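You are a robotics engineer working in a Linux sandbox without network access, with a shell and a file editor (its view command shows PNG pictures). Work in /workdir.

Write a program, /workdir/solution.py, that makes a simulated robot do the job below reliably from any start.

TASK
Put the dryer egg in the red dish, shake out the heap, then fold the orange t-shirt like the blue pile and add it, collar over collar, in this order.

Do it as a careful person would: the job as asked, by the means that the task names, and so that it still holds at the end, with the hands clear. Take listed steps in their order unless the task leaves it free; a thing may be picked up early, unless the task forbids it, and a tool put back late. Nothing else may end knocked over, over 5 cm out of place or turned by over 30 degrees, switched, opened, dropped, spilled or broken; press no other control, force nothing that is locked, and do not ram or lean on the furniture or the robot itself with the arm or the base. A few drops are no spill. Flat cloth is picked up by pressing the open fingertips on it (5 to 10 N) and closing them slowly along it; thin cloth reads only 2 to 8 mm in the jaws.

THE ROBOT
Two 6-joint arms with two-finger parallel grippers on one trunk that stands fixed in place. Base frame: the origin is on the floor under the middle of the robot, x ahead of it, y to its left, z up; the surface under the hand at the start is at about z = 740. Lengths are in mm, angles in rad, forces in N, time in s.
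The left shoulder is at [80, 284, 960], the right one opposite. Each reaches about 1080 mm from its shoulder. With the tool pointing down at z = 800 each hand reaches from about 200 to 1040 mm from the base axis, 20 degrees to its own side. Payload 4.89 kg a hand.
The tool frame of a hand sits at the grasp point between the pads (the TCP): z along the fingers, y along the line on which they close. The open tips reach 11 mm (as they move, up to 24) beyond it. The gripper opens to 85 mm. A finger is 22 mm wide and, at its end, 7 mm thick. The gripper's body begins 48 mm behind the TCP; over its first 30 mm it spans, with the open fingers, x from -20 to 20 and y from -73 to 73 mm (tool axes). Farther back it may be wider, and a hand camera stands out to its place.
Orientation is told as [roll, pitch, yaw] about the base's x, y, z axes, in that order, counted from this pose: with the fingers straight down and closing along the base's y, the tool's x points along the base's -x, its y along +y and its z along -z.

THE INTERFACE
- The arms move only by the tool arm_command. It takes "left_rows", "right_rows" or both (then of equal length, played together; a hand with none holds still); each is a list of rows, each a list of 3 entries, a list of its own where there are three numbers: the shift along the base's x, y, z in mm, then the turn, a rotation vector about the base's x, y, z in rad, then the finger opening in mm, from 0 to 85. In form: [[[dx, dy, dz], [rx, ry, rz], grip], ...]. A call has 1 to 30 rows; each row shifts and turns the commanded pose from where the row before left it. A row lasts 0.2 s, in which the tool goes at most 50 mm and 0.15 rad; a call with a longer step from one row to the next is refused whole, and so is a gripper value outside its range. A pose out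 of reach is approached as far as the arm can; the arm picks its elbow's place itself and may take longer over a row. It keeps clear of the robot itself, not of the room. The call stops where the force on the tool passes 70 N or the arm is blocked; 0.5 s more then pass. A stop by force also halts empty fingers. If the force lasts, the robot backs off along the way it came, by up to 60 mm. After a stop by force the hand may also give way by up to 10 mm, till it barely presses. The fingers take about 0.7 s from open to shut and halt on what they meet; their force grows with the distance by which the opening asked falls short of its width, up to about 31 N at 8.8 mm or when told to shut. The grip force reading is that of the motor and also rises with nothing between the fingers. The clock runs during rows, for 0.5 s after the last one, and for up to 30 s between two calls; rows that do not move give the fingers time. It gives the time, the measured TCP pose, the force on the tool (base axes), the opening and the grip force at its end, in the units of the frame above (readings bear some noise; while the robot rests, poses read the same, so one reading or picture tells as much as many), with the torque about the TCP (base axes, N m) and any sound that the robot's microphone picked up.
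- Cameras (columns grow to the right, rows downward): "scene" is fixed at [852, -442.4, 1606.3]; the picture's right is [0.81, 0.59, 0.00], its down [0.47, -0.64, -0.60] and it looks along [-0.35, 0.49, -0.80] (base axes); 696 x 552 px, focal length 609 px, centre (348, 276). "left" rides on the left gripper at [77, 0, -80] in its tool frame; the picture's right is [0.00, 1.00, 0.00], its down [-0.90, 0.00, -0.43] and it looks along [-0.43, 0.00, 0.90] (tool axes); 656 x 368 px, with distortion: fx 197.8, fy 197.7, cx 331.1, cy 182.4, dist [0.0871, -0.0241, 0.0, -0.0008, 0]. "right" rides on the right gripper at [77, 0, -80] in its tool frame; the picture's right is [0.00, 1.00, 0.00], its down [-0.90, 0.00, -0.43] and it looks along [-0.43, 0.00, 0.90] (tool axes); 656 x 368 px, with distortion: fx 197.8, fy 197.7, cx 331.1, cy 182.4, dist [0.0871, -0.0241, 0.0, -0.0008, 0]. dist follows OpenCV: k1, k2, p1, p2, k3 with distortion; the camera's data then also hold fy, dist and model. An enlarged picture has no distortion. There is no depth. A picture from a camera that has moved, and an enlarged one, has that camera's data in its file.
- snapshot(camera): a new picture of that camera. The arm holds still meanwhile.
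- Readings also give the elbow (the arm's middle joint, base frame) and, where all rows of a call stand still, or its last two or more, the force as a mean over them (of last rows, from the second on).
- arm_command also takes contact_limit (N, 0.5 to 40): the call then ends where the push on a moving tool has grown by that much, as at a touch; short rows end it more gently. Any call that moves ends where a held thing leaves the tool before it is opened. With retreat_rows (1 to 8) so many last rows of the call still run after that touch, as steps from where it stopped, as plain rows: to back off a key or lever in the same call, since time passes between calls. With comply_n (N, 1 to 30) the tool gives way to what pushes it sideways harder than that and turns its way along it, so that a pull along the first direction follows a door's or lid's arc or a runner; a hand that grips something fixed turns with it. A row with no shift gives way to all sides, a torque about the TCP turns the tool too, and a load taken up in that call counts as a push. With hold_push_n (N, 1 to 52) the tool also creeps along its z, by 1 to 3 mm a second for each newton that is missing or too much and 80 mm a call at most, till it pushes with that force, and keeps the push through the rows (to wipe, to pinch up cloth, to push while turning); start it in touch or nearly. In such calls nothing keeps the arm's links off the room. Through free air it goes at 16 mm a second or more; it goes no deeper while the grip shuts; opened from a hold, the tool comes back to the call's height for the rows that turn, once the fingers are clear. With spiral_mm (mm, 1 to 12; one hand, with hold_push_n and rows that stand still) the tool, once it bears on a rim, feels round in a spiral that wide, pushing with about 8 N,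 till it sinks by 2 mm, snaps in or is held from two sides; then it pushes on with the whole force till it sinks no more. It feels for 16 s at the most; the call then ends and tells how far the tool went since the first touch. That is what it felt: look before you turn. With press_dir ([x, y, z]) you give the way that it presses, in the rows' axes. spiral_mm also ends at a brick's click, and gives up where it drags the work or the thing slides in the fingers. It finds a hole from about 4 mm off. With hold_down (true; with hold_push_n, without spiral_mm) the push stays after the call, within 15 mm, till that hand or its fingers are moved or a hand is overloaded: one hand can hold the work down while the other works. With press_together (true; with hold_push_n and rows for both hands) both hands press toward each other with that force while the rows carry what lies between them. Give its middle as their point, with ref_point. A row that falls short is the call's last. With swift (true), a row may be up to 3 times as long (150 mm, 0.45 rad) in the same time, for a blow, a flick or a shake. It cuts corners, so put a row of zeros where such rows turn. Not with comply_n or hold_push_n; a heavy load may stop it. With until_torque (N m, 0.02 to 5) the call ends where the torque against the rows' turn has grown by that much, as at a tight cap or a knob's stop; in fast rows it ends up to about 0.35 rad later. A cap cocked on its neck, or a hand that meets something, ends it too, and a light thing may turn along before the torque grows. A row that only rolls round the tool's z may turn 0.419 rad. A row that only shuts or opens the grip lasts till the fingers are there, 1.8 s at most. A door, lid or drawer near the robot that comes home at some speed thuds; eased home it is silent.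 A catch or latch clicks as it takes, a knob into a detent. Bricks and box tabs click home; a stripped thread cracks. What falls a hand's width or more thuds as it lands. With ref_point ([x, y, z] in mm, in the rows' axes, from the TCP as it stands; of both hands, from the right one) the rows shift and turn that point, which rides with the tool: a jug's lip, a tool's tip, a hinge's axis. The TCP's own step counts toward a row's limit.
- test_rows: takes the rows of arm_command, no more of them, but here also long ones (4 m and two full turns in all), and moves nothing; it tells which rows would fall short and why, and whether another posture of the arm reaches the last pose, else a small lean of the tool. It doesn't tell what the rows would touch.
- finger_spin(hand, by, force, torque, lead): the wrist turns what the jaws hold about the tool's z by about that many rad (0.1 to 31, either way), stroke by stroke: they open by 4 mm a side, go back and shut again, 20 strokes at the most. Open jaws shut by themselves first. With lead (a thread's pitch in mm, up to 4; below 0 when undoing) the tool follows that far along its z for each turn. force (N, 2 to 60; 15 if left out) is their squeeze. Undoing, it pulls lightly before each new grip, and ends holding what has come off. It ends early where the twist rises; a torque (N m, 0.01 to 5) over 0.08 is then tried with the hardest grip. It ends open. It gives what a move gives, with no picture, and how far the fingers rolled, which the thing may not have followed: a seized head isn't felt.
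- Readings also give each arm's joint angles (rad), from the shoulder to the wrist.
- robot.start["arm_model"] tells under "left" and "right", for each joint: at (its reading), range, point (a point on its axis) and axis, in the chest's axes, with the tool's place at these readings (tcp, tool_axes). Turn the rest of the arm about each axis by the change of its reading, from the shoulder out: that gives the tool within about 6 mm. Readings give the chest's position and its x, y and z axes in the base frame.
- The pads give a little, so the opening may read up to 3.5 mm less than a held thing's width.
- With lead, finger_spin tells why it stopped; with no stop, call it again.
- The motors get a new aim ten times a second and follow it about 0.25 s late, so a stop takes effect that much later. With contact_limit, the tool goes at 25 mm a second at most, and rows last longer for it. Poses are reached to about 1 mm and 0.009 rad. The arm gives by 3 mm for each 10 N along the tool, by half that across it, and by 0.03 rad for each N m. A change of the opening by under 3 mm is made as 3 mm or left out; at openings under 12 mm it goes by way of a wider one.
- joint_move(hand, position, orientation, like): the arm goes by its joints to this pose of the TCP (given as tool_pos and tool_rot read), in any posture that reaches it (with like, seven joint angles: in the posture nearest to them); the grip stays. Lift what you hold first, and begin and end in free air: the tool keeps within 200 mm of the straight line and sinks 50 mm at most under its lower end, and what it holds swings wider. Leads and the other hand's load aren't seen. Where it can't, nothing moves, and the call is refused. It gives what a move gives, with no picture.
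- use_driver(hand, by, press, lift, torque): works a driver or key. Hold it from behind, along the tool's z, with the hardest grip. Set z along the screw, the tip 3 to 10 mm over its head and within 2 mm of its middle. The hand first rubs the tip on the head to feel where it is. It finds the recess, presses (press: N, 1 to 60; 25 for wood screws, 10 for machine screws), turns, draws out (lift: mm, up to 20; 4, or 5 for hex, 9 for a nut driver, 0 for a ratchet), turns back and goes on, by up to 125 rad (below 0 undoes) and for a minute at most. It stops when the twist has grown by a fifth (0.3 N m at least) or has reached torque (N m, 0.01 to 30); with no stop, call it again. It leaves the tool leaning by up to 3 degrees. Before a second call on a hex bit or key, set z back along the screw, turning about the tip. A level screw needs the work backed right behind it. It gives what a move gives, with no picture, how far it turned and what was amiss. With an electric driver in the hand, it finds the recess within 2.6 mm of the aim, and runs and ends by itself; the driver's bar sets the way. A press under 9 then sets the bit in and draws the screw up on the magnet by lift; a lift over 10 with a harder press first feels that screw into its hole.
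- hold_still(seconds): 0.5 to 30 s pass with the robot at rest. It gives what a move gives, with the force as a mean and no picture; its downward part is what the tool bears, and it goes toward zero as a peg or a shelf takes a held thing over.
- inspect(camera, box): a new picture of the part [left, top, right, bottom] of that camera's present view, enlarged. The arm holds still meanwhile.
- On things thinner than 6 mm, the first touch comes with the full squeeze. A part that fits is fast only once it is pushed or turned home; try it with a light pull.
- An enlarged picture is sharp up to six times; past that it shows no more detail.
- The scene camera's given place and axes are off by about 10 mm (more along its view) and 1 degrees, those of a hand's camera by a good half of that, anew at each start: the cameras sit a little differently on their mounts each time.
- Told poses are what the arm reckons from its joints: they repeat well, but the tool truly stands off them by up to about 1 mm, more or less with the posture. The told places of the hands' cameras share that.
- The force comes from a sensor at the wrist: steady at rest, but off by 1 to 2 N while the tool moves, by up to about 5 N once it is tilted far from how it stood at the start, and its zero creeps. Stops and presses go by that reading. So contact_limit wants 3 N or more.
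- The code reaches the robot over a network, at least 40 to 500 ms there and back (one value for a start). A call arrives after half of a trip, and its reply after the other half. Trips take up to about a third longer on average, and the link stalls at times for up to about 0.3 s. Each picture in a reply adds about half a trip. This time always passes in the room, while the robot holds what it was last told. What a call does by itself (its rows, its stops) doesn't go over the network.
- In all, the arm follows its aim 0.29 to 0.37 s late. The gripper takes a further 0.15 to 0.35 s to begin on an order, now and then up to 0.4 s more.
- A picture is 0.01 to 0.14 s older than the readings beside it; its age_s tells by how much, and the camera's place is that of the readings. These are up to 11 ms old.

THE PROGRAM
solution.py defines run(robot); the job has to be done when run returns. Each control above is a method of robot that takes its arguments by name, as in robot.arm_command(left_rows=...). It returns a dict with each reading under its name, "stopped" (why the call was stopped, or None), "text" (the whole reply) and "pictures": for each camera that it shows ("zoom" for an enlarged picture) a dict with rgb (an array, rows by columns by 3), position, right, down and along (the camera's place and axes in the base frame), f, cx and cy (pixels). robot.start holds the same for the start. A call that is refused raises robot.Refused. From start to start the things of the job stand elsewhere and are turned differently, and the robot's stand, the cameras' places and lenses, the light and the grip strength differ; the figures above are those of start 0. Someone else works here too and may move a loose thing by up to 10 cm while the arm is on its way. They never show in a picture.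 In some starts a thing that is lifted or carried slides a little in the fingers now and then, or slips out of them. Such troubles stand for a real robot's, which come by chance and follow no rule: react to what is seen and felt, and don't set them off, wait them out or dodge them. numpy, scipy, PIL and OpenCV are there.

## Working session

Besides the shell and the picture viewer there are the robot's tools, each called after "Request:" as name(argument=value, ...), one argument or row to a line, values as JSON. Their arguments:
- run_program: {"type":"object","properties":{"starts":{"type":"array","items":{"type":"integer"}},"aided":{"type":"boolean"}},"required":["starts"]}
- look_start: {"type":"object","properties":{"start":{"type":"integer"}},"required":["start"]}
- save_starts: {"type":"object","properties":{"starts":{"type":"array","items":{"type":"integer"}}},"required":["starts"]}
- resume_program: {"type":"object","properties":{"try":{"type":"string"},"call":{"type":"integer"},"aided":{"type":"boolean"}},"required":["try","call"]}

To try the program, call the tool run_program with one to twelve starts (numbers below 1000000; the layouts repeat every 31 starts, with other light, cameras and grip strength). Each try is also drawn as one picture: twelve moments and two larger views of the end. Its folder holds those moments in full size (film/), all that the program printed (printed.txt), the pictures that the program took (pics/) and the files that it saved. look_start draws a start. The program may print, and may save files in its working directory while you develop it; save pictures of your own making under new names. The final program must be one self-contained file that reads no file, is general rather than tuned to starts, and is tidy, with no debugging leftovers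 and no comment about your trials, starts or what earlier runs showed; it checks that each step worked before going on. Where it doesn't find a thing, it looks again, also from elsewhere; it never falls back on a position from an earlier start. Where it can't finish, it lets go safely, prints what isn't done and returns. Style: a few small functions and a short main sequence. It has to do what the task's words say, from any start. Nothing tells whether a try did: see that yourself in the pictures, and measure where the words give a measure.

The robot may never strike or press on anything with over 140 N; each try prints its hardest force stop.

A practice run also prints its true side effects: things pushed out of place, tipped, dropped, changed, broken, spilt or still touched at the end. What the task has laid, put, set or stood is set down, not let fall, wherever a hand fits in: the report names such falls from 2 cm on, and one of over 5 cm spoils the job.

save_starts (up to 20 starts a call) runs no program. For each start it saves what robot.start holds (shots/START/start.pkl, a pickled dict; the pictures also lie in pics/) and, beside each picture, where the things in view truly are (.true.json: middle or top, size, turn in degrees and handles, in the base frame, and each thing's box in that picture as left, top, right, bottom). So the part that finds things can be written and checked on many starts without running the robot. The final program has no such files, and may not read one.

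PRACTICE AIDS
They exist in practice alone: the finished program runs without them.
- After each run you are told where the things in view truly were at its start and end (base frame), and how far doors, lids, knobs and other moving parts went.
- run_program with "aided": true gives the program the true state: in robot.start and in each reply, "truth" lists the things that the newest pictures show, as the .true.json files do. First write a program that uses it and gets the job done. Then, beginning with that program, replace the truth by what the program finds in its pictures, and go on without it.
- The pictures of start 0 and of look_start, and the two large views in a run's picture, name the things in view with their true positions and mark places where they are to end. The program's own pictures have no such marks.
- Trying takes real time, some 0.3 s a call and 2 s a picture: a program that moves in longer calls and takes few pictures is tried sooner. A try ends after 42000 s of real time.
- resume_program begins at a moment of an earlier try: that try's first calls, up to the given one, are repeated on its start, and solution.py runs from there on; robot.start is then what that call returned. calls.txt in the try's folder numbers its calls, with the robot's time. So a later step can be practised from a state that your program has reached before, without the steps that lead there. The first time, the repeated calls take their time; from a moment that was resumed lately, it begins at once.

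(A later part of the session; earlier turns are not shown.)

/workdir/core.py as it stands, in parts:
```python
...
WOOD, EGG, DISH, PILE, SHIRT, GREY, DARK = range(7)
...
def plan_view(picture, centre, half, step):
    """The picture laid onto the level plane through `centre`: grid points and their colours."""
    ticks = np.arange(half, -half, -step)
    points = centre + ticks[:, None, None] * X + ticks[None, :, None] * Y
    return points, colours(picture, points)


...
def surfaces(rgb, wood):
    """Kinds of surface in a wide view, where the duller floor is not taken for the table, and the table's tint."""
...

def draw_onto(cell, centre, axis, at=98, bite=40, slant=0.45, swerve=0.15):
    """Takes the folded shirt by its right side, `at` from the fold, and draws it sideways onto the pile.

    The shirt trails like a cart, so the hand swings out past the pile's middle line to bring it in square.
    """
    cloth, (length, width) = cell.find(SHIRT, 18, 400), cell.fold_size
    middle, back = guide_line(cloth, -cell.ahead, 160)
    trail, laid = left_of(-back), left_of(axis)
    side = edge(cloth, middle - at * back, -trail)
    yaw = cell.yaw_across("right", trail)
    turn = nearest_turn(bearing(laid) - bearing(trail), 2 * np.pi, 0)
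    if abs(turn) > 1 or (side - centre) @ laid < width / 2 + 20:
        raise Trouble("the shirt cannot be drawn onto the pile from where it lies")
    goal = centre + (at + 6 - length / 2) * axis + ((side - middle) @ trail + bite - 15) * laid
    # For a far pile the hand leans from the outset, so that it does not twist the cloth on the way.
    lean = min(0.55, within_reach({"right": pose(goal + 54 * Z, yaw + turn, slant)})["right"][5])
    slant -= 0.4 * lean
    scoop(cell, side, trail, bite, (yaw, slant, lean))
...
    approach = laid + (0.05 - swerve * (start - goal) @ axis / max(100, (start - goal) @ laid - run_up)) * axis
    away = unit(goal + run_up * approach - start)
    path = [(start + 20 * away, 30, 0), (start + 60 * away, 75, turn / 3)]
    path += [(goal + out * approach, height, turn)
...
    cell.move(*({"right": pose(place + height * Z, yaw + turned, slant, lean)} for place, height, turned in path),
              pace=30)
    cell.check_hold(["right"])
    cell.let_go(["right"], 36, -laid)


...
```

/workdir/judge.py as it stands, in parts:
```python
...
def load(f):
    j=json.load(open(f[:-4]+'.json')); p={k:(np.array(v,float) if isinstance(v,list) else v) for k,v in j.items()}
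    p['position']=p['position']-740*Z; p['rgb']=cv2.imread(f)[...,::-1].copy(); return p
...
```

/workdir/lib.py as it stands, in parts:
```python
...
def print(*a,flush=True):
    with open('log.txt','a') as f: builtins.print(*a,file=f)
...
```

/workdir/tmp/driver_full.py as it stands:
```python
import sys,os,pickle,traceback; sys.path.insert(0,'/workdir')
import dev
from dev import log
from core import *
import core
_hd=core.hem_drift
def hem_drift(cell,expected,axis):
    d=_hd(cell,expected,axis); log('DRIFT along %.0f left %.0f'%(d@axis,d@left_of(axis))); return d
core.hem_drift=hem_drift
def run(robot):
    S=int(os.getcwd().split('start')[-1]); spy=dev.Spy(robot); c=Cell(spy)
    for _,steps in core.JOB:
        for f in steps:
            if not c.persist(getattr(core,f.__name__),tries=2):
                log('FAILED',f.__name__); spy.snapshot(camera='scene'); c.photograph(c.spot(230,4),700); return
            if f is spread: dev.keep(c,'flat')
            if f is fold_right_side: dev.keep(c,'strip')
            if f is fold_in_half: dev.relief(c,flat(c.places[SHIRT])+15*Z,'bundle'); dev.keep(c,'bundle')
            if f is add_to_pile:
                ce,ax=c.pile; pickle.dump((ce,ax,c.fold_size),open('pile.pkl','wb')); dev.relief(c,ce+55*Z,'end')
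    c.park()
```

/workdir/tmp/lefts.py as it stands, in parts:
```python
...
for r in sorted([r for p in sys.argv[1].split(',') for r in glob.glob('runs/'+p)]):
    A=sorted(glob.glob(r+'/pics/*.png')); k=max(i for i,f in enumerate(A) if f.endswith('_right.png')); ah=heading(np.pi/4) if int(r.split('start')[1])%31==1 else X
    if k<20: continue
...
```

View /workdir/tmp/v.png

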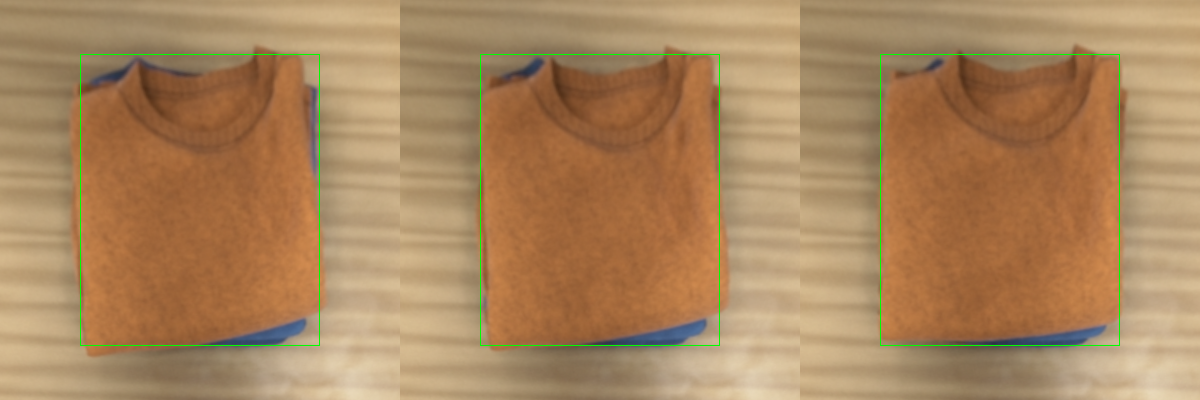

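```bash
cd /workdir && python - <<'E'
s=open('core.py').read()
s=s.replace('''slant=0.45, swerve=0.15):''','''slant=0.45, swerve=0.15, skew=0.1):''')
a='''    The shirt trails like a cart, so the hand swings out past the pile's middle line to bring it in square.
'''
assert a in s
s=s.replace(a,'''    The shirt trails like a cart and a little askew. To bring it in square, the hand swings out past the pile's
    middle line and turns `skew` further. It rises before the pile, so that the shirt does not push the top one along.
''')
a="    slant -= 0.4 * lean\n"; assert a in s
s=s.replace(a,"    slant, turn = slant - 0.4 * lean, turn - skew * (1 - 2 * lean)\n")
open('core.py','w').write(s)
E
awk 'length>120' core.py; sed -n '/^def draw_onto/,/^def add_to_pile/p' core.py; cp tmp/driver_full.py solution.py; seq 0 30 | timeout 550 xargs -P 2 -n 1 python mock.py 2>&1 | tail -40; cp core.py solution.py; cp core.py tmp/sol_061.py
```

```text
def draw_onto(cell, centre, axis, at=98, bite=40, slant=0.45, swerve=0.15, skew=0.1):
    """Takes the folded shirt by its right side, `at` from the fold, and draws it sideways onto the pile.

    The shirt trails like a cart and a little askew. To bring it in square, the hand swings out past the pile's
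    middle line and turns `skew` further. It rises before the pile, so that the shirt does not push the top one along.
    """
    cloth, (length, width) = cell.find(SHIRT, 18, 400), cell.fold_size
    middle, back = guide_line(cloth, -cell.ahead, 160)
    trail, laid = left_of(-back), left_of(axis)
    side = edge(cloth, middle - at * back, -trail)
    yaw = cell.yaw_across("right", trail)
    turn = nearest_turn(bearing(laid) - bearing(trail), 2 * np.pi, 0)
    if abs(turn) > 1 or (side - centre) @ laid < width / 2 + 20:
        raise Trouble("the shirt cannot be drawn onto the pile from where it lies")
    goal = centre + (at + 6 - length / 2) * axis + ((side - middle) @ trail + bite - 15) * laid
    # For a far pile the hand leans from the outset, so that it does not twist the cloth on the way.
    lean = min(0.55, within_reach({"right": pose(goal + 54 * Z, yaw + turn, slant)})["right"][5])
    slant, turn = slant - 0.4 * lean, turn - skew * (1 - 2 * lean)
    scoop(cell, side, trail, bite, (yaw, slant, lean))
    start, run_up = flat(cell.aim["right"][:3]), width - bite + 57
    approach = laid + (0.05 - swerve * (start - goal) @ axis / max(100, (start - goal) @ laid - run_up)) * axis
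    away = unit(goal + run_up * approach - start)
    path = [(start + 20 * away, 30, 0), (start + 60 * away, 75, turn / 3)]
    path += [(goal + out * approach, height, turn)
             for out, height in ((run_up, 118), (run_up - 75, 128), (45, 118), (12, 85), (0, 54))]
    cell.move(*({"right": pose(place + height * Z, yaw + turned, slant, lean)} for place, height, turned in path),
              pace=30)
    cell.check_hold(["right"])
    cell.let_go(["right"], 36, -laid)


def add_to_pile(cell):
3 (L3) ok 104 calls 226 s
   call 69 travel<pinch<fold<<lambda><fold_side: spare [3, 170] gap 35 q6 1.63 lean 0.00 ends [[398, -326, 894], [671, -263, 895]]
4 (L4) ok 104 calls 224 s
5 (L5) ok 105 calls 223 s
6 (L6) ok 105 calls 227 s
7 (L7) ok 105 calls 219 s
8 (L8) ok 105 calls 225 s
   call 60 press_down<pinch<fold<<lambda>: spare [64, 81] gap 33 q6 0.76 lean 0.58 ends [[916, 229, 763], [634, 293, 765]]
   call 61 pinch<fold<<lambda><fold_side: spare [65, 81] gap 38 q6 0.76 lean 0.58 ends [[916, 229, 763], [634, 293, 765]]
9 (L9) ok 105 calls 222 s
   call 86 let_go<fold<<lambda><fold_in_half<persist: spare [1, 28] gap 93 q6 1.38 lean 0.00 ends [[819, 82, 779], [817, -79, 780]]
10 (L10) ok 105 calls 218 s
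11 (L11) ok 105 calls 221 s
13 (L13) ok 105 calls 221 s
12 (L12) ok 105 calls 222 s
   call 86 let_go<fold<<lambda><fold_in_half<persist: spare [1, 9] gap 83 q6 1.40 lean 0.00 ends [[801, 108, 777], [800, -51, 779]]
14 (L14) ok 104 calls 221 s
15 (L15) ok 105 calls 221 s
16 (L16) ok 105 calls 231 s
   call 60 press_down<pinch<fold<<lambda>: spare [66, 91] gap 39 q6 0.68 lean 0.58 ends [[960, 182, 765], [684, 246, 765]]
   call 61 pinch<fold<<lambda><fold_side: spare [66, 91] gap 40 q6 0.68 lean 0.58 ends [[960, 182, 765], [684, 246, 765]]
17 (L17) ok 105 calls 227 s
   call 86 let_go<fold<<lambda><fold_in_half<persist: spare [2, 16] gap 93 q6 1.40 lean 0.00 ends [[826, 101, 779], [824, -60, 780]]
18 (L18) ok 104 calls 220 s
   call 16 travel<photograph<calibrate<persist: spare [34, -38] gap 215 q6 2.51 lean 0.00 ends [[330, 580, 1064], [341, -421, 905]]
19 (L19) ok 105 calls 222 s
20 (L20) ok 105 calls 220 s
   call 86 let_go<fold<<lambda><fold_in_half<persist: spare [2, 4] gap 80 q6 1.45 lean 0.00 ends [[788, 153, 776], [784, -6, 779]]
21 (L21) ok 105 calls 221 s
22 (L22) ok 104 calls 220 s
23 (L23) ok 105 calls 219 s
24 (L24) ok 105 calls 224 s
25 (L25) ok 105 calls 227 s
26 (L26) ok 104 calls 221 s
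27 (L27) ok 105 calls 223 s
   call 60 press_down<pinch<fold<<lambda>: spare [58, 32] gap 34 q6 0.81 lean 0.58 ends [[917, 287, 763], [634, 351, 765]]
   call 61 pinch<fold<<lambda><fold_side: spare [58, 32] gap 39 q6 0.81 lean 0.58 ends [[917, 287, 763], [634, 351, 765]]
28 (L28) ok 105 calls 221 s
29 (L29) ok 105 calls 223 s
30 (L30) ok 105 calls 227 s
```

Request:
run_program(
  starts=[489,490,491,492,493,494,495,496,497,498,499,500],
)

```text
start 489: the program ran to its end; ended at 259 s after 140 calls; force stops 0; side effects: none; picture: runs/061_start489/film.png
truly, at the start (base frame, mm): dryer egg middle [421.0, -286.0, 761.0], turned 170.0 degrees; egg dish top [463.0, -440.0, 745.0], turned -86.0 degrees; orange t-shirt middle [642.0, 183.0, 770.0], its own corners (two of the hem, then the upper outer ends) [[609.0, 179.0, 748.0], [633.0, 167.0, 741.0], [681.0, 87.0, 741.0], [637.0, 287.0, 742.0]], the middle of its top edge [689.0, 191.0, 742.0], 22% lying open; red dish middle [463.0, -440.0, 755.0], turned -86.0 degrees; folded blue t-shirt middle [665.0, -482.0, 771.0], turned -89.0 degrees; folded blue t-shirt middle [663.0, -479.0, 750.0], turned -91.0 degrees
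truly, at the end (base frame, mm): dryer egg middle [468.0, -440.0, 766.0], turned 133.0 degrees; egg dish top [463.0, -440.0, 745.0], turned -86.0 degrees; orange t-shirt middle [655.0, -478.0, 795.0], its own corners (two of the hem, then the upper outer ends) [[744.0, -455.0, 792.0], [745.0, -509.0, 790.0], [675.0, -411.0, 794.0], [663.0, -519.0, 794.0]], the middle of its top edge [764.0, -485.0, 783.0], 26% lying open; red dish middle [463.0, -440.0, 755.0], turned -86.0 degrees

start 490: the program ran to its end; ended at 352 s after 175 calls; force stops 0; side effects: none; picture: runs/061_start490/film.png
truly, at the start (base frame, mm): dryer egg middle [619.0, -230.0, 761.0], turned 175.0 degrees; egg dish top [583.0, -400.0, 745.0], turned -88.0 degrees; orange t-shirt middle [704.0, 238.0, 770.0], its own corners (two of the hem, then the upper outer ends) [[671.0, 239.0, 748.0], [692.0, 223.0, 741.0], [727.0, 136.0, 741.0], [716.0, 341.0, 742.0]], the middle of its top edge [751.0, 238.0, 742.0], 21% lying open; red dish middle [583.0, -400.0, 755.0], turned -88.0 degrees; folded blue t-shirt middle [804.0, -417.0, 771.0], turned -88.0 degrees; folded blue t-shirt middle [802.0, -413.0, 750.0], turned -91.0 degrees
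truly, at the end (base frame, mm): dryer egg middle [578.0, -399.0, 766.0], turned -142.0 degrees; egg dish top [583.0, -400.0, 745.0], turned -88.0 degrees; orange t-shirt middle [792.0, -413.0, 798.0], its own corners (two of the hem, then the upper outer ends) [[891.0, -397.0, 790.0], [881.0, -419.0, 798.0], [816.0, -358.0, 791.0], [832.0, -366.0, 801.0]], the middle of its top edge [887.0, -417.0, 796.0], 24% lying open; red dish middle [583.0, -400.0, 755.0], turned -88.0 degrees
spread: the collar is pleated or tucked under

start 491: the program ran to its end; ended at 257 s after 141 calls; force stops 0; side effects: none; picture: runs/061_start491/film.png
truly, at the start (base frame, mm): dryer egg middle [403.0, -102.0, 761.0], turned 134.0 degrees; egg dish top [391.0, -281.0, 745.0], turned -96.0 degrees; orange t-shirt middle [511.0, 288.0, 770.0], its own corners (two of the hem, then the upper outer ends) [[478.0, 290.0, 748.0], [498.0, 274.0, 741.0], [530.0, 186.0, 741.0], [526.0, 391.0, 742.0]], the middle of its top edge [558.0, 286.0, 742.0], 21% lying open; folded blue t-shirt middle [628.0, -320.0, 771.0], turned -111.0 degrees; folded blue t-shirt middle [626.0, -313.0, 750.0], turned -114.0 degrees; red dish middle [391.0, -281.0, 755.0], turned -96.0 degrees
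truly, at the end (base frame, mm): dryer egg middle [390.0, -275.0, 766.0], turned 115.0 degrees; egg dish top [391.0, -281.0, 745.0], turned -96.0 degrees; orange t-shirt middle [620.0, -313.0, 796.0], its own corners (two of the hem, then the upper outer ends) [[719.0, -319.0, 790.0], [698.0, -380.0, 784.0], [627.0, -256.0, 795.0], [616.0, -358.0, 796.0]], the middle of its top edge [708.0, -372.0, 787.0], 25% lying open; red dish middle [391.0, -281.0, 755.0], turned -96.0 degrees

start 492: the program ran to its end; ended at 284 s after 146 calls; force stops 0; side effects: none; picture: runs/061_start492/film.png
truly, at the start (base frame, mm): dryer egg middle [587.0, -36.0, 761.0], turned -178.0 degrees; egg dish top [585.0, -213.0, 745.0], turned -92.0 degrees; orange t-shirt middle [719.0, 433.0, 770.0], its own corners (two of the hem, then the upper outer ends) [[686.0, 427.0, 748.0], [710.0, 416.0, 741.0], [763.0, 339.0, 741.0], [707.0, 536.0, 742.0]], the middle of its top edge [765.0, 443.0, 742.0], 21% lying open; red dish middle [585.0, -213.0, 755.0], turned -92.0 degrees; folded blue t-shirt middle [818.0, -212.0, 771.0], turned -87.0 degrees; folded blue t-shirt middle [817.0, -207.0, 750.0], turned -90.0 degrees
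truly, at the end (base frame, mm): dryer egg middle [583.0, -212.0, 766.0], turned -144.0 degrees; egg dish top [585.0, -213.0, 745.0], turned -92.0 degrees; orange t-shirt middle [807.0, -210.0, 796.0], its own corners (two of the hem, then the upper outer ends) [[908.0, -180.0, 790.0], [885.0, -219.0, 792.0], [850.0, -155.0, 790.0], [815.0, -251.0, 794.0]], the middle of its top edge [905.0, -207.0, 788.0], 24% lying open

start 493: the program ran to its end; ended at 310 s after 145 calls; force stops 0; side effects: none; picture: runs/061_start493/film.png
truly, at the start (base frame, mm): dryer egg middle [415.0, -158.0, 761.0], turned 169.0 degrees; egg dish top [420.0, -324.0, 745.0], turned -92.0 degrees; orange t-shirt middle [657.0, 320.0, 771.0], its own corners (two of the hem, then the upper outer ends) [[630.0, 299.0, 748.0], [657.0, 300.0, 741.0], [739.0, 255.0, 741.0], [602.0, 407.0, 742.0]], the middle of its top edge [694.0, 349.0, 742.0], 21% lying open; folded blue t-shirt middle [665.0, -289.0, 771.0], turned -78.0 degrees; red dish middle [420.0, -324.0, 755.0], turned -92.0 degrees; folded blue t-shirt middle [664.0, -280.0, 750.0], turned -81.0 degrees
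truly, at the end (base frame, mm): dryer egg middle [424.0, -323.0, 766.0], turned 128.0 degrees; egg dish top [420.0, -324.0, 745.0], turned -92.0 degrees; orange t-shirt middle [655.0, -291.0, 795.0], its own corners (two of the hem, then the upper outer ends) [[736.0, -246.0, 792.0], [734.0, -300.0, 791.0], [680.0, -238.0, 794.0], [680.0, -324.0, 795.0]], the middle of its top edge [759.0, -264.0, 783.0], 26% lying open; red dish middle [420.0, -324.0, 755.0], turned -92.0 degrees

start 494: the program ran to its end; ended at 307 s after 141 calls; force stops 0; side effects: none; picture: runs/061_start494/film.png
truly, at the start (base frame, mm): dryer egg middle [529.0, -158.0, 761.0], turned -180.0 degrees; egg dish top [520.0, -380.0, 745.0], turned -92.0 degrees; orange t-shirt middle [734.0, 335.0, 771.0], its own corners (two of the hem, then the upper outer ends) [[710.0, 311.0, 748.0], [736.0, 316.0, 741.0], [823.0, 279.0, 741.0], [669.0, 415.0, 742.0]], the middle of its top edge [768.0, 368.0, 742.0], 21% lying open; folded blue t-shirt middle [759.0, -339.0, 771.0], turned -102.0 degrees; folded blue t-shirt middle [757.0, -339.0, 750.0], turned -105.0 degrees; red dish middle [520.0, -380.0, 755.0], turned -92.0 degrees
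truly, at the end (base frame, mm): dryer egg middle [519.0, -378.0, 766.0], turned -146.0 degrees; egg dish top [520.0, -380.0, 745.0], turned -92.0 degrees; orange t-shirt middle [756.0, -335.0, 795.0], its own corners (two of the hem, then the upper outer ends) [[858.0, -322.0, 799.0], [836.0, -371.0, 791.0], [769.0, -298.0, 790.0], [758.0, -357.0, 794.0]], the middle of its top edge [853.0, -371.0, 789.0], 24% lying open; red dish middle [520.0, -380.0, 755.0], turned -92.0 degrees

start 495: the program ran to its end; ended at 338 s after 144 calls; force stops 0; side effects: none; picture: runs/061_start495/film.png
truly, at the start (base frame, mm): dryer egg middle [562.0, -223.0, 761.0], turned 135.0 degrees; egg dish top [587.0, -420.0, 745.0], turned -96.0 degrees; orange t-shirt middle [807.0, 209.0, 770.0], its own corners (two of the hem, then the upper outer ends) [[773.0, 204.0, 748.0], [797.0, 193.0, 741.0], [846.0, 113.0, 741.0], [801.0, 312.0, 742.0]], the middle of its top edge [853.0, 217.0, 742.0], 21% lying open; red dish middle [587.0, -420.0, 755.0], turned -96.0 degrees; folded blue t-shirt middle [806.0, -416.0, 771.0], turned -77.0 degrees; folded blue t-shirt middle [805.0, -407.0, 750.0], turned -79.0 degrees
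truly, at the end (base frame, mm): dryer egg middle [590.0, -422.0, 766.0], turned 121.0 degrees; egg dish top [587.0, -420.0, 745.0], turned -96.0 degrees; orange t-shirt middle [792.0, -425.0, 796.0], its own corners (two of the hem, then the upper outer ends) [[881.0, -362.0, 799.0], [882.0, -407.0, 797.0], [771.0, -400.0, 788.0], [787.0, -444.0, 795.0]], the middle of its top edge [893.0, -420.0, 792.0], 25% lying open; red dish middle [587.0, -420.0, 755.0], turned -96.0 degrees

start 496: the program ran to its end; ended at 319 s after 141 calls; force stops 0; side effects: none; picture: runs/061_start496/film.png
truly, at the start (base frame, mm): dryer egg middle [572.0, -144.0, 761.0], turned 155.0 degrees; egg dish top [585.0, -289.0, 745.0], turned -80.0 degrees; orange t-shirt middle [723.0, 395.0, 771.0], its own corners (two of the hem, then the upper outer ends) [[697.0, 374.0, 748.0], [723.0, 375.0, 741.0], [805.0, 330.0, 741.0], [667.0, 481.0, 742.0]], the middle of its top edge [760.0, 424.0, 742.0], 21% lying open; red dish middle [585.0, -289.0, 755.0], turned -80.0 degrees; folded blue t-shirt middle [796.0, -290.0, 771.0], turned -88.0 degrees; folded blue t-shirt middle [794.0, -286.0, 750.0], turned -90.0 degrees
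truly, at the end (base frame, mm): dryer egg middle [589.0, -288.0, 766.0], turned 140.0 degrees; egg dish top [585.0, -289.0, 745.0], turned -80.0 degrees; orange t-shirt middle [785.0, -291.0, 795.0], its own corners (two of the hem, then the upper outer ends) [[882.0, -252.0, 798.0], [864.0, -305.0, 796.0], [838.0, -238.0, 791.0], [792.0, -323.0, 794.0]], the middle of its top edge [888.0, -285.0, 790.0], 25% lying open

start 497: the program ran to its end; ended at 314 s after 141 calls; force stops 0; side effects: none; picture: runs/061_start497/film.png
truly, at the start (base frame, mm): dryer egg middle [747.0, -166.0, 761.0], turned -124.0 degrees; egg dish top [891.0, -288.0, 745.0], turned -38.0 degrees; orange t-shirt middle [533.0, 276.0, 771.0], its own corners (two of the hem, then the upper outer ends) [[523.0, 244.0, 748.0], [543.0, 261.0, 741.0], [637.0, 271.0, 741.0], [437.0, 315.0, 742.0]], the middle of its top edge [545.0, 322.0, 742.0], 22% lying open; red dish middle [891.0, -288.0, 755.0], turned -38.0 degrees
truly, at the end (base frame, mm): dryer egg middle [889.0, -288.0, 766.0], turned -92.0 degrees; egg dish top [891.0, -288.0, 745.0], turned -38.0 degrees; orange t-shirt middle [1063.0, -152.0, 797.0], its own corners (two of the hem, then the upper outer ends) [[1120.0, -62.0, 791.0], [1129.0, -105.0, 795.0], [1057.0, -79.0, 791.0], [1106.0, -186.0, 799.0]], the middle of its top edge [1150.0, -108.0, 783.0], 24% lying open

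start 498: the program ran to its end; ended at 285 s after 140 calls; force stops 0; side effects: none; picture: runs/061_start498/film.png
truly, at the start (base frame, mm): dryer egg middle [475.0, -165.0, 761.0], turned 154.0 degrees; egg dish top [445.0, -354.0, 745.0], turned -97.0 degrees; orange t-shirt middle [584.0, 329.0, 770.0], its own corners (two of the hem, then the upper outer ends) [[551.0, 329.0, 748.0], [572.0, 314.0, 741.0], [610.0, 228.0, 741.0], [593.0, 432.0, 742.0]], the middle of its top edge [631.0, 330.0, 742.0], 21% lying open; red dish middle [445.0, -354.0, 755.0], turned -97.0 degrees; folded blue t-shirt middle [666.0, -384.0, 771.0], turned -81.0 degrees; folded blue t-shirt middle [665.0, -375.0, 750.0], turned -83.0 degrees
truly, at the end (base frame, mm): dryer egg middle [449.0, -353.0, 766.0], turned 122.0 degrees; egg dish top [445.0, -354.0, 745.0], turned -97.0 degrees; orange t-shirt middle [653.0, -382.0, 796.0], its own corners (two of the hem, then the upper outer ends) [[737.0, -334.0, 791.0], [731.0, -399.0, 792.0], [661.0, -321.0, 790.0], [671.0, -396.0, 798.0]], the middle of its top edge [764.0, -376.0, 783.0], 25% lying open; red dish middle [445.0, -354.0, 755.0], turned -97.0 degrees

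start 499: the program ran to its end; ended at 103 s after 76 calls; force stops 0; side effects: none; picture: runs/061_start499/film.png
truly, at the start (base frame, mm): dryer egg middle [341.0, -550.0, 761.0], turned 143.0 degrees; egg dish top [319.0, -754.0, 745.0], turned -91.0 degrees; orange t-shirt middle [510.0, -157.0, 771.0], its own corners (two of the hem, then the upper outer ends) [[482.0, -175.0, 748.0], [508.0, -176.0, 741.0], [586.0, -228.0, 741.0], [462.0, -66.0, 742.0]], the middle of its top edge [549.0, -131.0, 742.0], 21% lying open; red dish middle [319.0, -754.0, 755.0], turned -91.0 degrees
truly, at the end (base frame, mm): dryer egg middle [319.0, -753.0, 766.0], turned 124.0 degrees; egg dish top [319.0, -754.0, 745.0], turned -91.0 degrees; orange t-shirt middle [510.0, -157.0, 771.0], its own corners (two of the hem, then the upper outer ends) [[482.0, -175.0, 748.0], [508.0, -176.0, 741.0], [586.0, -228.0, 741.0], [462.0, -66.0, 742.0]], the middle of its top edge [549.0, -131.0, 742.0], 21% lying open; red dish middle [319.0, -754.0, 755.0], turned -91.0 degrees; folded blue t-shirt middle [551.0, -780.0, 771.0], turned -92.0 degrees; folded blue t-shirt middle [549.0, -779.0, 750.0], turned -95.0 degrees
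draw_out: the orange t-shirt was not found
draw_out: the orange t-shirt was not found
draw_out: the orange t-shirt was not found
Not done: shake out the heap; fold the t-shirt; add it to the pile

start 500: the program ran to its end; ended at 229 s after 127 calls; force stops 0; side effects: none; picture: runs/061_start500/film.png
truly, at the start (base frame, mm): dryer egg middle [304.0, -554.0, 761.0], turned 175.0 degrees; egg dish top [281.0, -708.0, 745.0], turned -93.0 degrees; orange t-shirt middle [483.0, -93.0, 770.0], its own corners (two of the hem, then the upper outer ends) [[451.0, -105.0, 748.0], [477.0, -112.0, 741.0], [542.0, -179.0, 741.0], [454.0, 6.0, 742.0]], the middle of its top edge [526.0, -76.0, 742.0], 22% lying open; red dish middle [281.0, -708.0, 755.0], turned -93.0 degrees; folded blue t-shirt middle [521.0, -727.0, 771.0], turned -109.0 degrees; folded blue t-shirt middle [519.0, -721.0, 750.0], turned -112.0 degrees
truly, at the end (base frame, mm): dryer egg middle [272.0, -704.0, 766.0], turned -150.0 degrees; egg dish top [281.0, -708.0, 745.0], turned -93.0 degrees; orange t-shirt middle [315.0, -10.0, 746.0], its own corners (two of the hem, then the upper outer ends) [[513.0, 114.0, 749.0], [470.0, -188.0, 749.0], [237.0, -202.0, 742.0], [261.0, 231.0, 744.0]], the middle of its top edge [357.0, 12.0, 746.0], 64% lying open; red dish middle [281.0, -708.0, 755.0], turned -93.0 degrees; folded blue t-shirt middle [521.0, -727.0, 771.0], turned -109.0 degrees; folded blue t-shirt middle [519.0, -721.0, 750.0], turned -112.0 degrees
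draw_out: the orange t-shirt was not found
spread: the orange t-shirt was not found
spread: the orange t-shirt was not found
spread: the orange t-shirt was not found
Not done: shake out the heap; fold the t-shirt; add it to the pile
```

```bash
cd /workdir && cmp core.py solution.py; for r in 499 500; do ls runs/061_start$r/pics | grep png | tr '\n' ' '; echo; done; python - <<'E'
import cv2,glob,numpy as np
R=[]
for s in (499,500):
    r=f'runs/061_start{s}/pics/'
    A=sorted(glob.glob(r+'*.png')); S=[f for f in A if not f.endswith('zoom.png')][3:7]; Zs=[f for f in A if f.endswith('zoom.png')]
    def t(f):
        im=cv2.resize(cv2.imread(f),(440,260)); cv2.putText(im,f.split('/')[-1],(4,16),0,0.5,(0,255,0),1); return im
    R.append(np.hstack([t(f) for f in S])); L=[t(f) for f in Zs[11:19]]
    while len(L)<8: L.append(L[0]*0)
    R+=[np.hstack(L[:4]),np.hstack(L[4:])]
cv2.imwrite('tmp/v.png',np.vstack(R))
E
```

```text
000_left.png 000_right.png 000_scene.png 002_left.png 003_right.png 006_left.png 007_right.png 009_zoom.png 012_zoom.png 024_zoom.png 026_zoom.png 029_zoom.png 031_zoom.png 034_zoom.png 036_zoom.png 039_zoom.png 041_zoom.png 044_zoom.png 046_zoom.png 049_zoom.png 051_zoom.png 054_zoom.png 056_zoom.png 058_zoom.png 065_zoom.png 068_zoom.png 070_zoom.png 072_zoom.png 079_zoom.png 082_zoom.png 084_zoom.png 086_zoom.png 
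000_left.png 000_right.png 000_scene.png 003_left.png 004_right.png 006_left.png 007_right.png 010_left.png 011_right.png 014_left.png 015_right.png 018_zoom.png 020_zoom.png 032_zoom.png 035_zoom.png 037_zoom.png 040_zoom.png 043_zoom.png 045_zoom.png 048_zoom.png 050_zoom.png 053_zoom.png 055_zoom.png 058_zoom.png 060_zoom.png 063_zoom.png 065_zoom.png 067_zoom.png 075_zoom.png 077_zoom.png 090_zoom.png 107_zoom.png 109_zoom.png 111_zoom.png 113_zoom.png 120_zoom.png 123_zoom.png 125_zoom.png 127_zoom.png 134_zoom.png 136_zoom.png 138_zoom.png 141_zoom.png 143_zoom.png 145_zoom.png 147_zoom.png 149_zoom.png 
```

View /workdir/tmp/v.png

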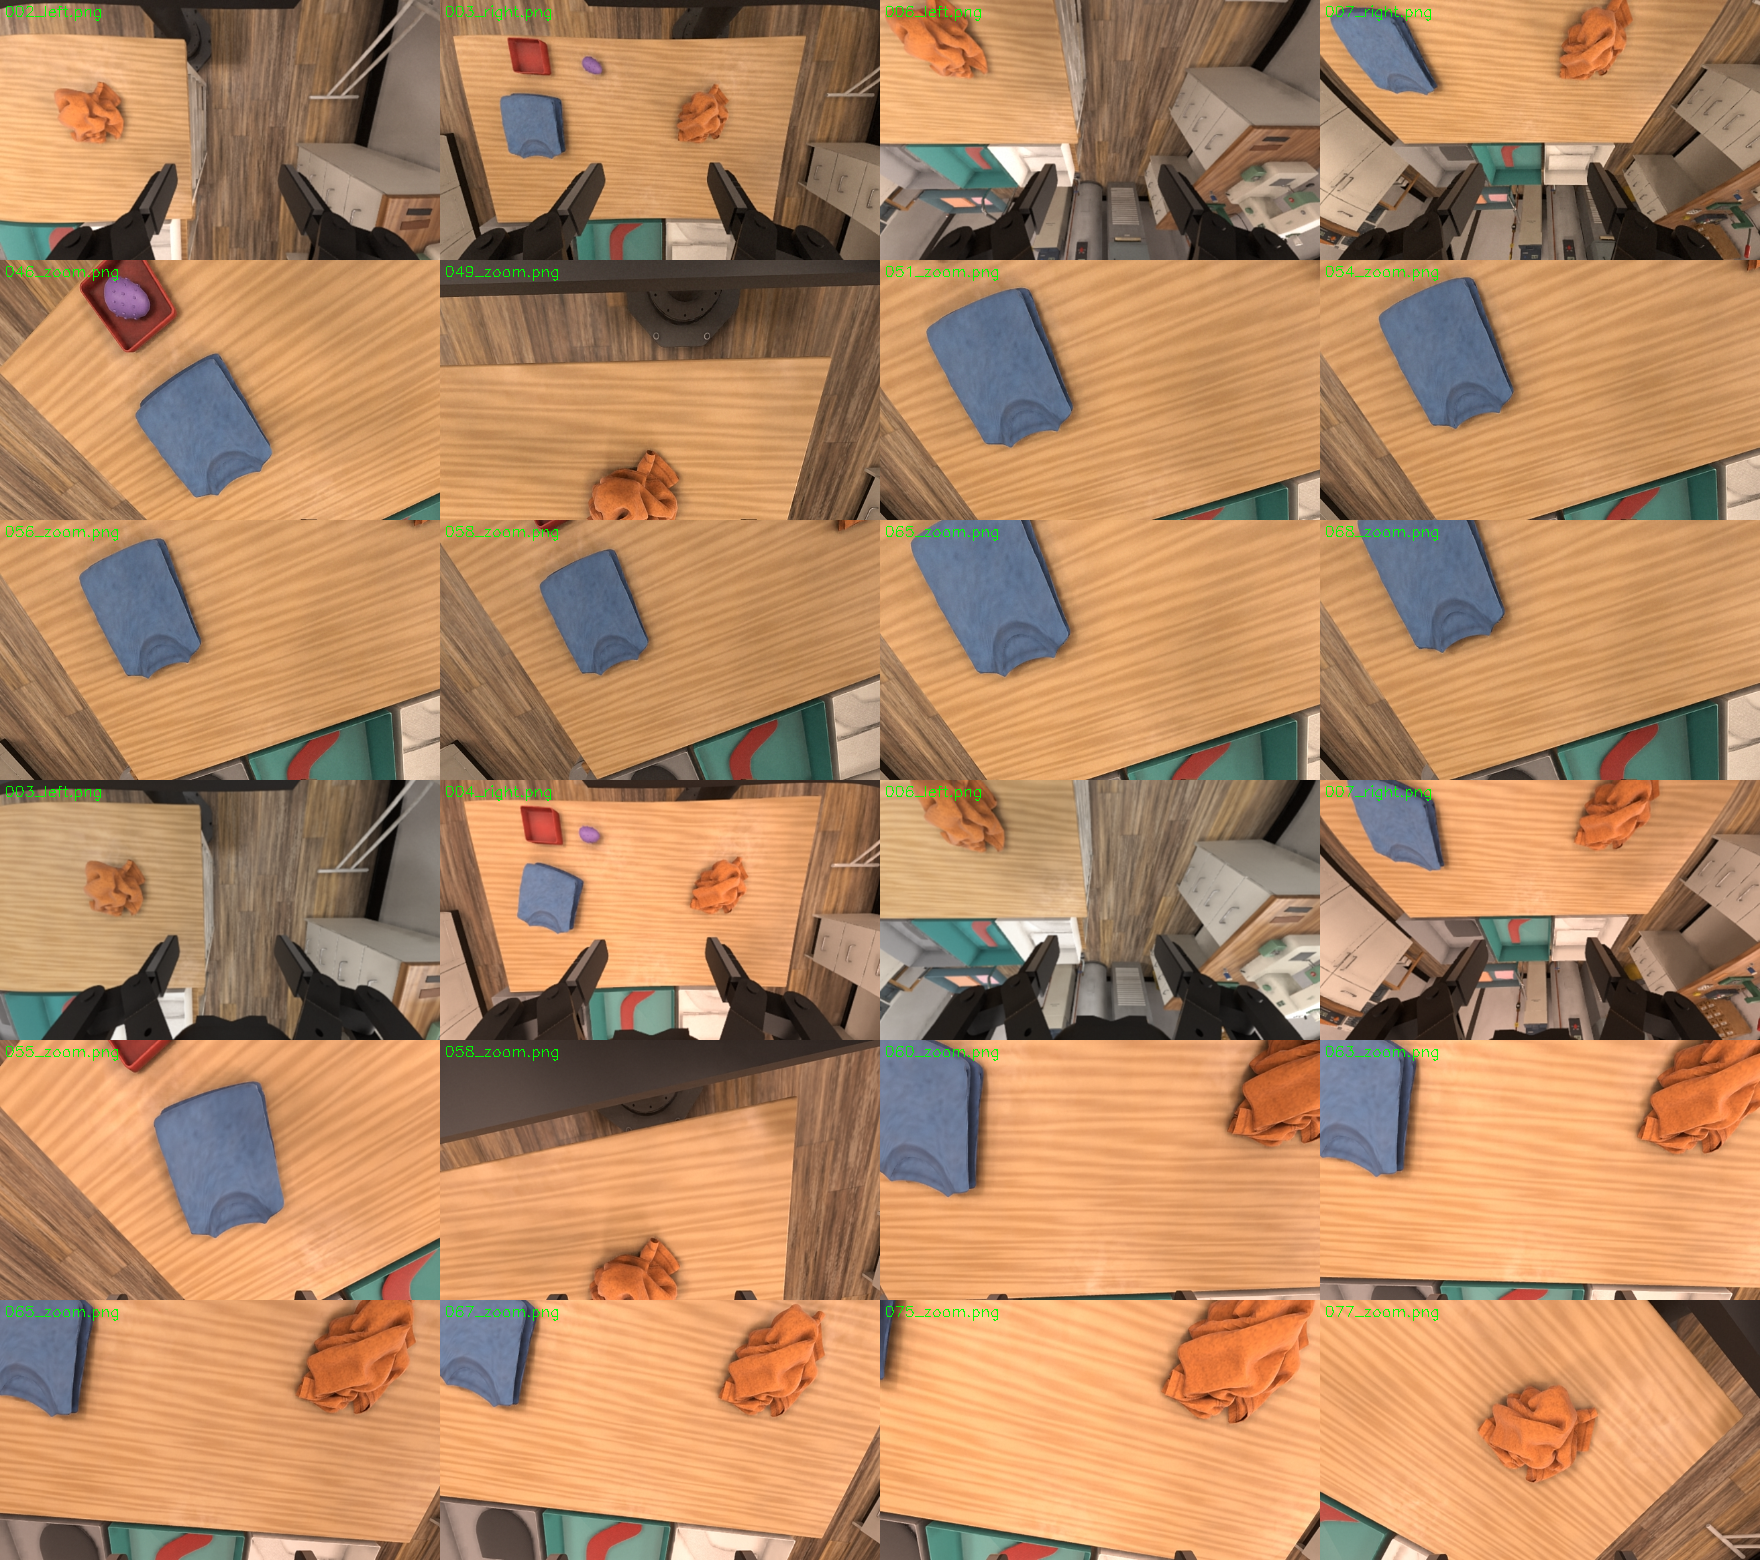

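```bash
cd /workdir && cat > tmp/woods.py <<'E'
import sys,glob,re; sys.path.insert(0,'/workdir')
from judge import *
for r in sorted([r for p in sys.argv[1].split(',') for r in glob.glob('runs/'+p)]):
    S=[f for f in sorted(glob.glob(r+'/pics/*.png')) if not f.endswith('zoom.png')][3:7]
    if len(S)<4: continue
    t=r[5:]
    for f in S:
        G,rgb=plan_view(load(f),750*X,1100,5); k,w=surfaces(rgb,W); t+=' | %s %.2f %.2f w%5d s%5d'%(f[-8:-7].replace('l','L').replace('i','R'),*w,(k==WOOD).sum(),(k==SHIRT).sum())
    print(t)
E
python tmp/woods.py '042_*,048_*,053_*,061_*'; ls shots | wc -l; ls runs | cut -c1-3 | uniq -c | tr '\n' ' '; for d in runs/*; do [ -e $d/pics/000_left.png ] && echo ${d:5:3}; done | uniq -c | tr '\n' ' '
```

```text
042_start435 | L 0.21 0.33 w20391 s 1372 | R 0.19 0.34 w16357 s 1482 | L 0.20 0.34 w25973 s 1388 | R 0.18 0.31 w26042 s 1546
042_start440 | L 0.14 0.30 w24488 s 1423 | R 0.19 0.31 w24135 s 1634 | L 0.13 0.30 w28921 s 1496 | R 0.18 0.30 w30187 s 1894
042_start442 | L 0.16 0.26 w18124 s 1251 | R 0.18 0.27 w17482 s 1683 | L 0.15 0.26 w26550 s 1292 | R 0.18 0.28 w27068 s 2857
042_start443 | L 0.15 0.28 w19284 s 1306 | R 0.14 0.28 w17569 s 1518 | L 0.15 0.29 w26551 s 1685 | R 0.16 0.28 w27623 s 1575
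042_start449 | L 0.16 0.27 w25005 s 1222 | R 0.16 0.23 w20761 s 1552 | L 0.17 0.28 w24026 s 1191 | R 0.16 0.23 w23486 s 1955
042_start451 | L 0.18 0.31 w15965 s 1293 | R 0.07 0.29 w30343 s 1602 | L 0.17 0.31 w26477 s 1382 | R 0.14 0.29 w31325 s 2726
042_start456 | L 0.13 0.22 w24953 s 1316 | R 0.14 0.22 w21815 s 1603 | L 0.13 0.24 w22675 s 1307 | R 0.14 0.22 w23600 s 1720
042_start459 | L 0.13 0.28 w22488 s 1332 | R 0.16 0.26 w18237 s 1661 | L 0.14 0.28 w26976 s 1293 | R 0.15 0.26 w27695 s 2009
042_start460 | L 0.13 0.26 w23512 s 1250 | R 0.16 0.26 w26223 s 1642 | L 0.13 0.28 w22430 s 1210 | R 0.17 0.27 w23418 s 2573
042_start461 | L 0.18 0.27 w18962 s 1343 | R 0.15 0.24 w16473 s 1663 | L 0.19 0.27 w27236 s 1327 | R 0.15 0.23 w24951 s 2614
042_start463 | L 0.22 0.36 w18951 s 1241 | R 0.14 0.29 w19413 s 1500 | L 0.22 0.37 w25936 s 1230 | R 0.14 0.29 w26500 s 2598
042_start464 | L 0.23 0.31 w15670 s 1325 | R 0.20 0.32 w18688 s 1585 | L 0.23 0.31 w25491 s 1267 | R 0.20 0.32 w27591 s 2040
048_start465 | L 0.07 0.27 w22920 s 1285 | R 0.12 0.25 w20914 s 1577 | L 0.11 0.27 w25798 s 1311 | R 0.12 0.26 w28102 s 2910
048_start466 | L 0.24 0.35 w18126 s 1327 | R 0.20 0.35 w13994 s 1403 | L 0.25 0.36 w25016 s 1347 | R 0.19 0.34 w21286 s 1473
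048_start467 | L 0.17 0.25 w24186 s 1299 | R 0.17 0.22 w24804 s 1728 | L 0.17 0.26 w24318 s 1286 | R 0.13 0.23 w28624 s 3163
048_start468 | L 0.17 0.32 w17914 s 1662 | R 0.18 0.29 w25679 s 1281 | L 0.17 0.32 w21453 s 2717 | R 0.18 0.30 w31319 s 3813
048_start469 | L 0.21 0.34 w18298 s 1587 | R 0.18 0.30 w27549 s 1274 | L 0.22 0.35 w16685 s 2172 | R 0.19 0.32 w22192 s 2327
048_start470 | L 0.18 0.27 w15676 s 1263 | R 0.17 0.22 w16252 s 1656 | L 0.18 0.26 w25969 s 1215 | R 0.16 0.22 w25602 s 2274
048_start471 | L 0.13 0.21 w20384 s 1407 | R 0.10 0.20 w20244 s 1834 | L 0.14 0.22 w27574 s 1366 | R 0.11 0.20 w28093 s 2695
048_start472 | L 0.18 0.31 w23182 s 1159 | R 0.17 0.31 w20521 s 1019 | L 0.19 0.33 w23765 s 1433 | R 0.16 0.31 w24245 s 1746
048_start473 | L 0.10 0.29 w17726 s 1286 | R 0.21 0.36 w17013 s 1758 | L 0.10 0.30 w26577 s 1261 | R 0.21 0.36 w26991 s 2002
048_start474 | L 0.14 0.24 w21162 s 1264 | R 0.11 0.23 w20034 s 1598 | L 0.14 0.24 w27170 s 1264 | R 0.11 0.23 w28697 s 2514
048_start475 | L 0.15 0.28 w24129 s 1258 | R 0.14 0.22 w21492 s 1673 | L 0.15 0.29 w25845 s 1233 | R 0.14 0.22 w26515 s 3130
048_start476 | L 0.16 0.23 w23930 s 1288 | R 0.14 0.20 w22809 s 1615 | L 0.17 0.24 w25560 s 1291 | R 0.15 0.21 w25180 s 3114
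053_start477 | L 0.16 0.25 w25822 s 1288 | R 0.13 0.24 w21943 s 1543 | L 0.17 0.26 w25100 s 1271 | R 0.13 0.23 w25897 s 1620
053_start478 | L 0.19 0.31 w21007 s 1256 | R 0.17 0.28 w20164 s 1591 | L 0.19 0.33 w25818 s 1261 | R 0.17 0.28 w25101 s 2538
053_start479 | L 0.17 0.27 w27096 s 1325 | R 0.19 0.28 w23054 s 1540 | L 0.18 0.29 w23257 s 1287 | R 0.20 0.29 w23361 s 1549
053_start480 | L 0.12 0.27 w24246 s 1273 | R 0.18 0.28 w21423 s 1593 | L 0.12 0.27 w24227 s 1250 | R 0.18 0.26 w24150 s 1743
053_start481 | L 0.31 0.36 w21827 s 1336 | R 0.18 0.31 w21573 s 1637 | L 0.31 0.37 w27407 s 1377 | R 0.18 0.31 w26102 s 2527
053_start482 | L 0.26 0.36 w20391 s 1392 | R 0.20 0.31 w18906 s 1666 | L 0.26 0.36 w28634 s 1411 | R 0.20 0.32 w26904 s 2646
053_start483 | L 0.15 0.24 w25231 s 1319 | R 0.16 0.23 w25505 s 1583 | L 0.15 0.25 w20522 s 1100 | R 0.16 0.24 w28950 s 1812
053_start484 | L 0.17 0.30 w23107 s 1288 | R 0.17 0.26 w24284 s 1700 | L 0.17 0.31 w23413 s 1270 | R 0.16 0.25 w25652 s 2833
053_start485 | L 0.19 0.31 w24883 s 1349 | R 0.20 0.29 w20788 s 1612 | L 0.20 0.32 w26864 s 1350 | R 0.20 0.29 w24691 s 2126
053_start486 | L 0.22 0.33 w24103 s 1292 | R 0.20 0.28 w23043 s 1529 | L 0.23 0.35 w23295 s 1239 | R 0.20 0.28 w24887 s 2909
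053_start487 | L 0.17 0.28 w25237 s 1273 | R 0.13 0.25 w22768 s 1492 | L 0.18 0.31 w22305 s 1264 | R 0.08 0.26 w33248 s 2305
053_start488 | L 0.21 0.34 w24981 s 1295 | R 0.14 0.25 w20018 s 1213 | L 0.21 0.34 w25044 s 1296 | R 0.14 0.24 w23427 s 2347
061_start489 | L 0.18 0.32 w23413 s 1264 | R 0.17 0.30 w28729 s 1445 | L 0.18 0.33 w24585 s 1256 | R 0.17 0.31 w26934 s 2477
061_start490 | L 0.20 0.30 w18454 s 1333 | R 0.18 0.28 w15312 s 1586 | L 0.20 0.31 w26217 s 1331 | R 0.17 0.28 w26642 s 2465
061_start491 | L 0.13 0.30 w25791 s 1309 | R 0.15 0.27 w22031 s 1614 | L 0.19 0.31 w22404 s 1292 | R 0.13 0.28 w21608 s 2141
061_start492 | L 0.24 0.34 w16076 s 1187 | R 0.20 0.33 w13432 s 1628 | L 0.23 0.34 w25771 s 1310 | R 0.20 0.33 w24465 s 1658
061_start493 | L 0.21 0.33 w25764 s 1276 | R 0.21 0.31 w22024 s 1539 | L 0.21 0.35 w25143 s 1281 | R 0.21 0.32 w24652 s 3024
061_start494 | L 0.19 0.29 w17766 s 1252 | R 0.15 0.26 w18721 s 1563 | L 0.19 0.29 w25509 s 1261 | R 0.15 0.27 w27186 s 2271
061_start495 | L 0.19 0.34 w16673 s 1323 | R 0.19 0.33 w18887 s 1628 | L 0.19 0.34 w25229 s 1286 | R 0.19 0.34 w29163 s 2755
061_start496 | L 0.17 0.29 w16358 s 1304 | R 0.21 0.31 w15890 s 1610 | L 0.16 0.30 w26580 s 1324 | R 0.21 0.31 w26710 s 2329
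061_start497 | L 0.16 0.30 w21747 s 1381 | R 0.17 0.31 w18287 s 1426 | L 0.16 0.31 w27068 s 1408 | R 0.16 0.30 w23234 s 1474
061_start498 | L 0.18 0.30 w24679 s 1292 | R 0.21 0.30 w24300 s 1682 | L 0.19 0.32 w24071 s 1271 | R 0.22 0.30 w25821 s 2902
061_start499 | L 0.28 0.37 w18115 s 1663 | R 0.30 0.40 w27687 s 1300 | L 0.28 0.37 w16102 s 2125 | R 0.15 0.16 w22411 s34669
061_start500 | L 0.21 0.32 w19048 s 1522 | R 0.32 0.38 w26743 s 1300 | L 0.21 0.31 w16078 s 2177 | R 0.20 0.16 w26670 s32749
38
      1 004       3 005       1 006       1 007       1 008      12 009       9 010       6 011       8 012       6 013       6 014      12 015      12 016       1 017      12 018      12 019      12 020       1 021       1 022       1 023       1 024       1 025       1 026       1 027       1 028      12 029      12 030       1 031       1 032       1 033       1 034       1 035       1 036       1 037      12 038       1 039       1 040       1 041      12 042       1 043       1 044       1 045       1 046       1 047      12 048       1 049       1 050       1 051       1 052      12 053       1 054       1 055       1 056       1 057       1 058       1 059       1 060      12 061      12 042      12 048      12 053      12 061 
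```

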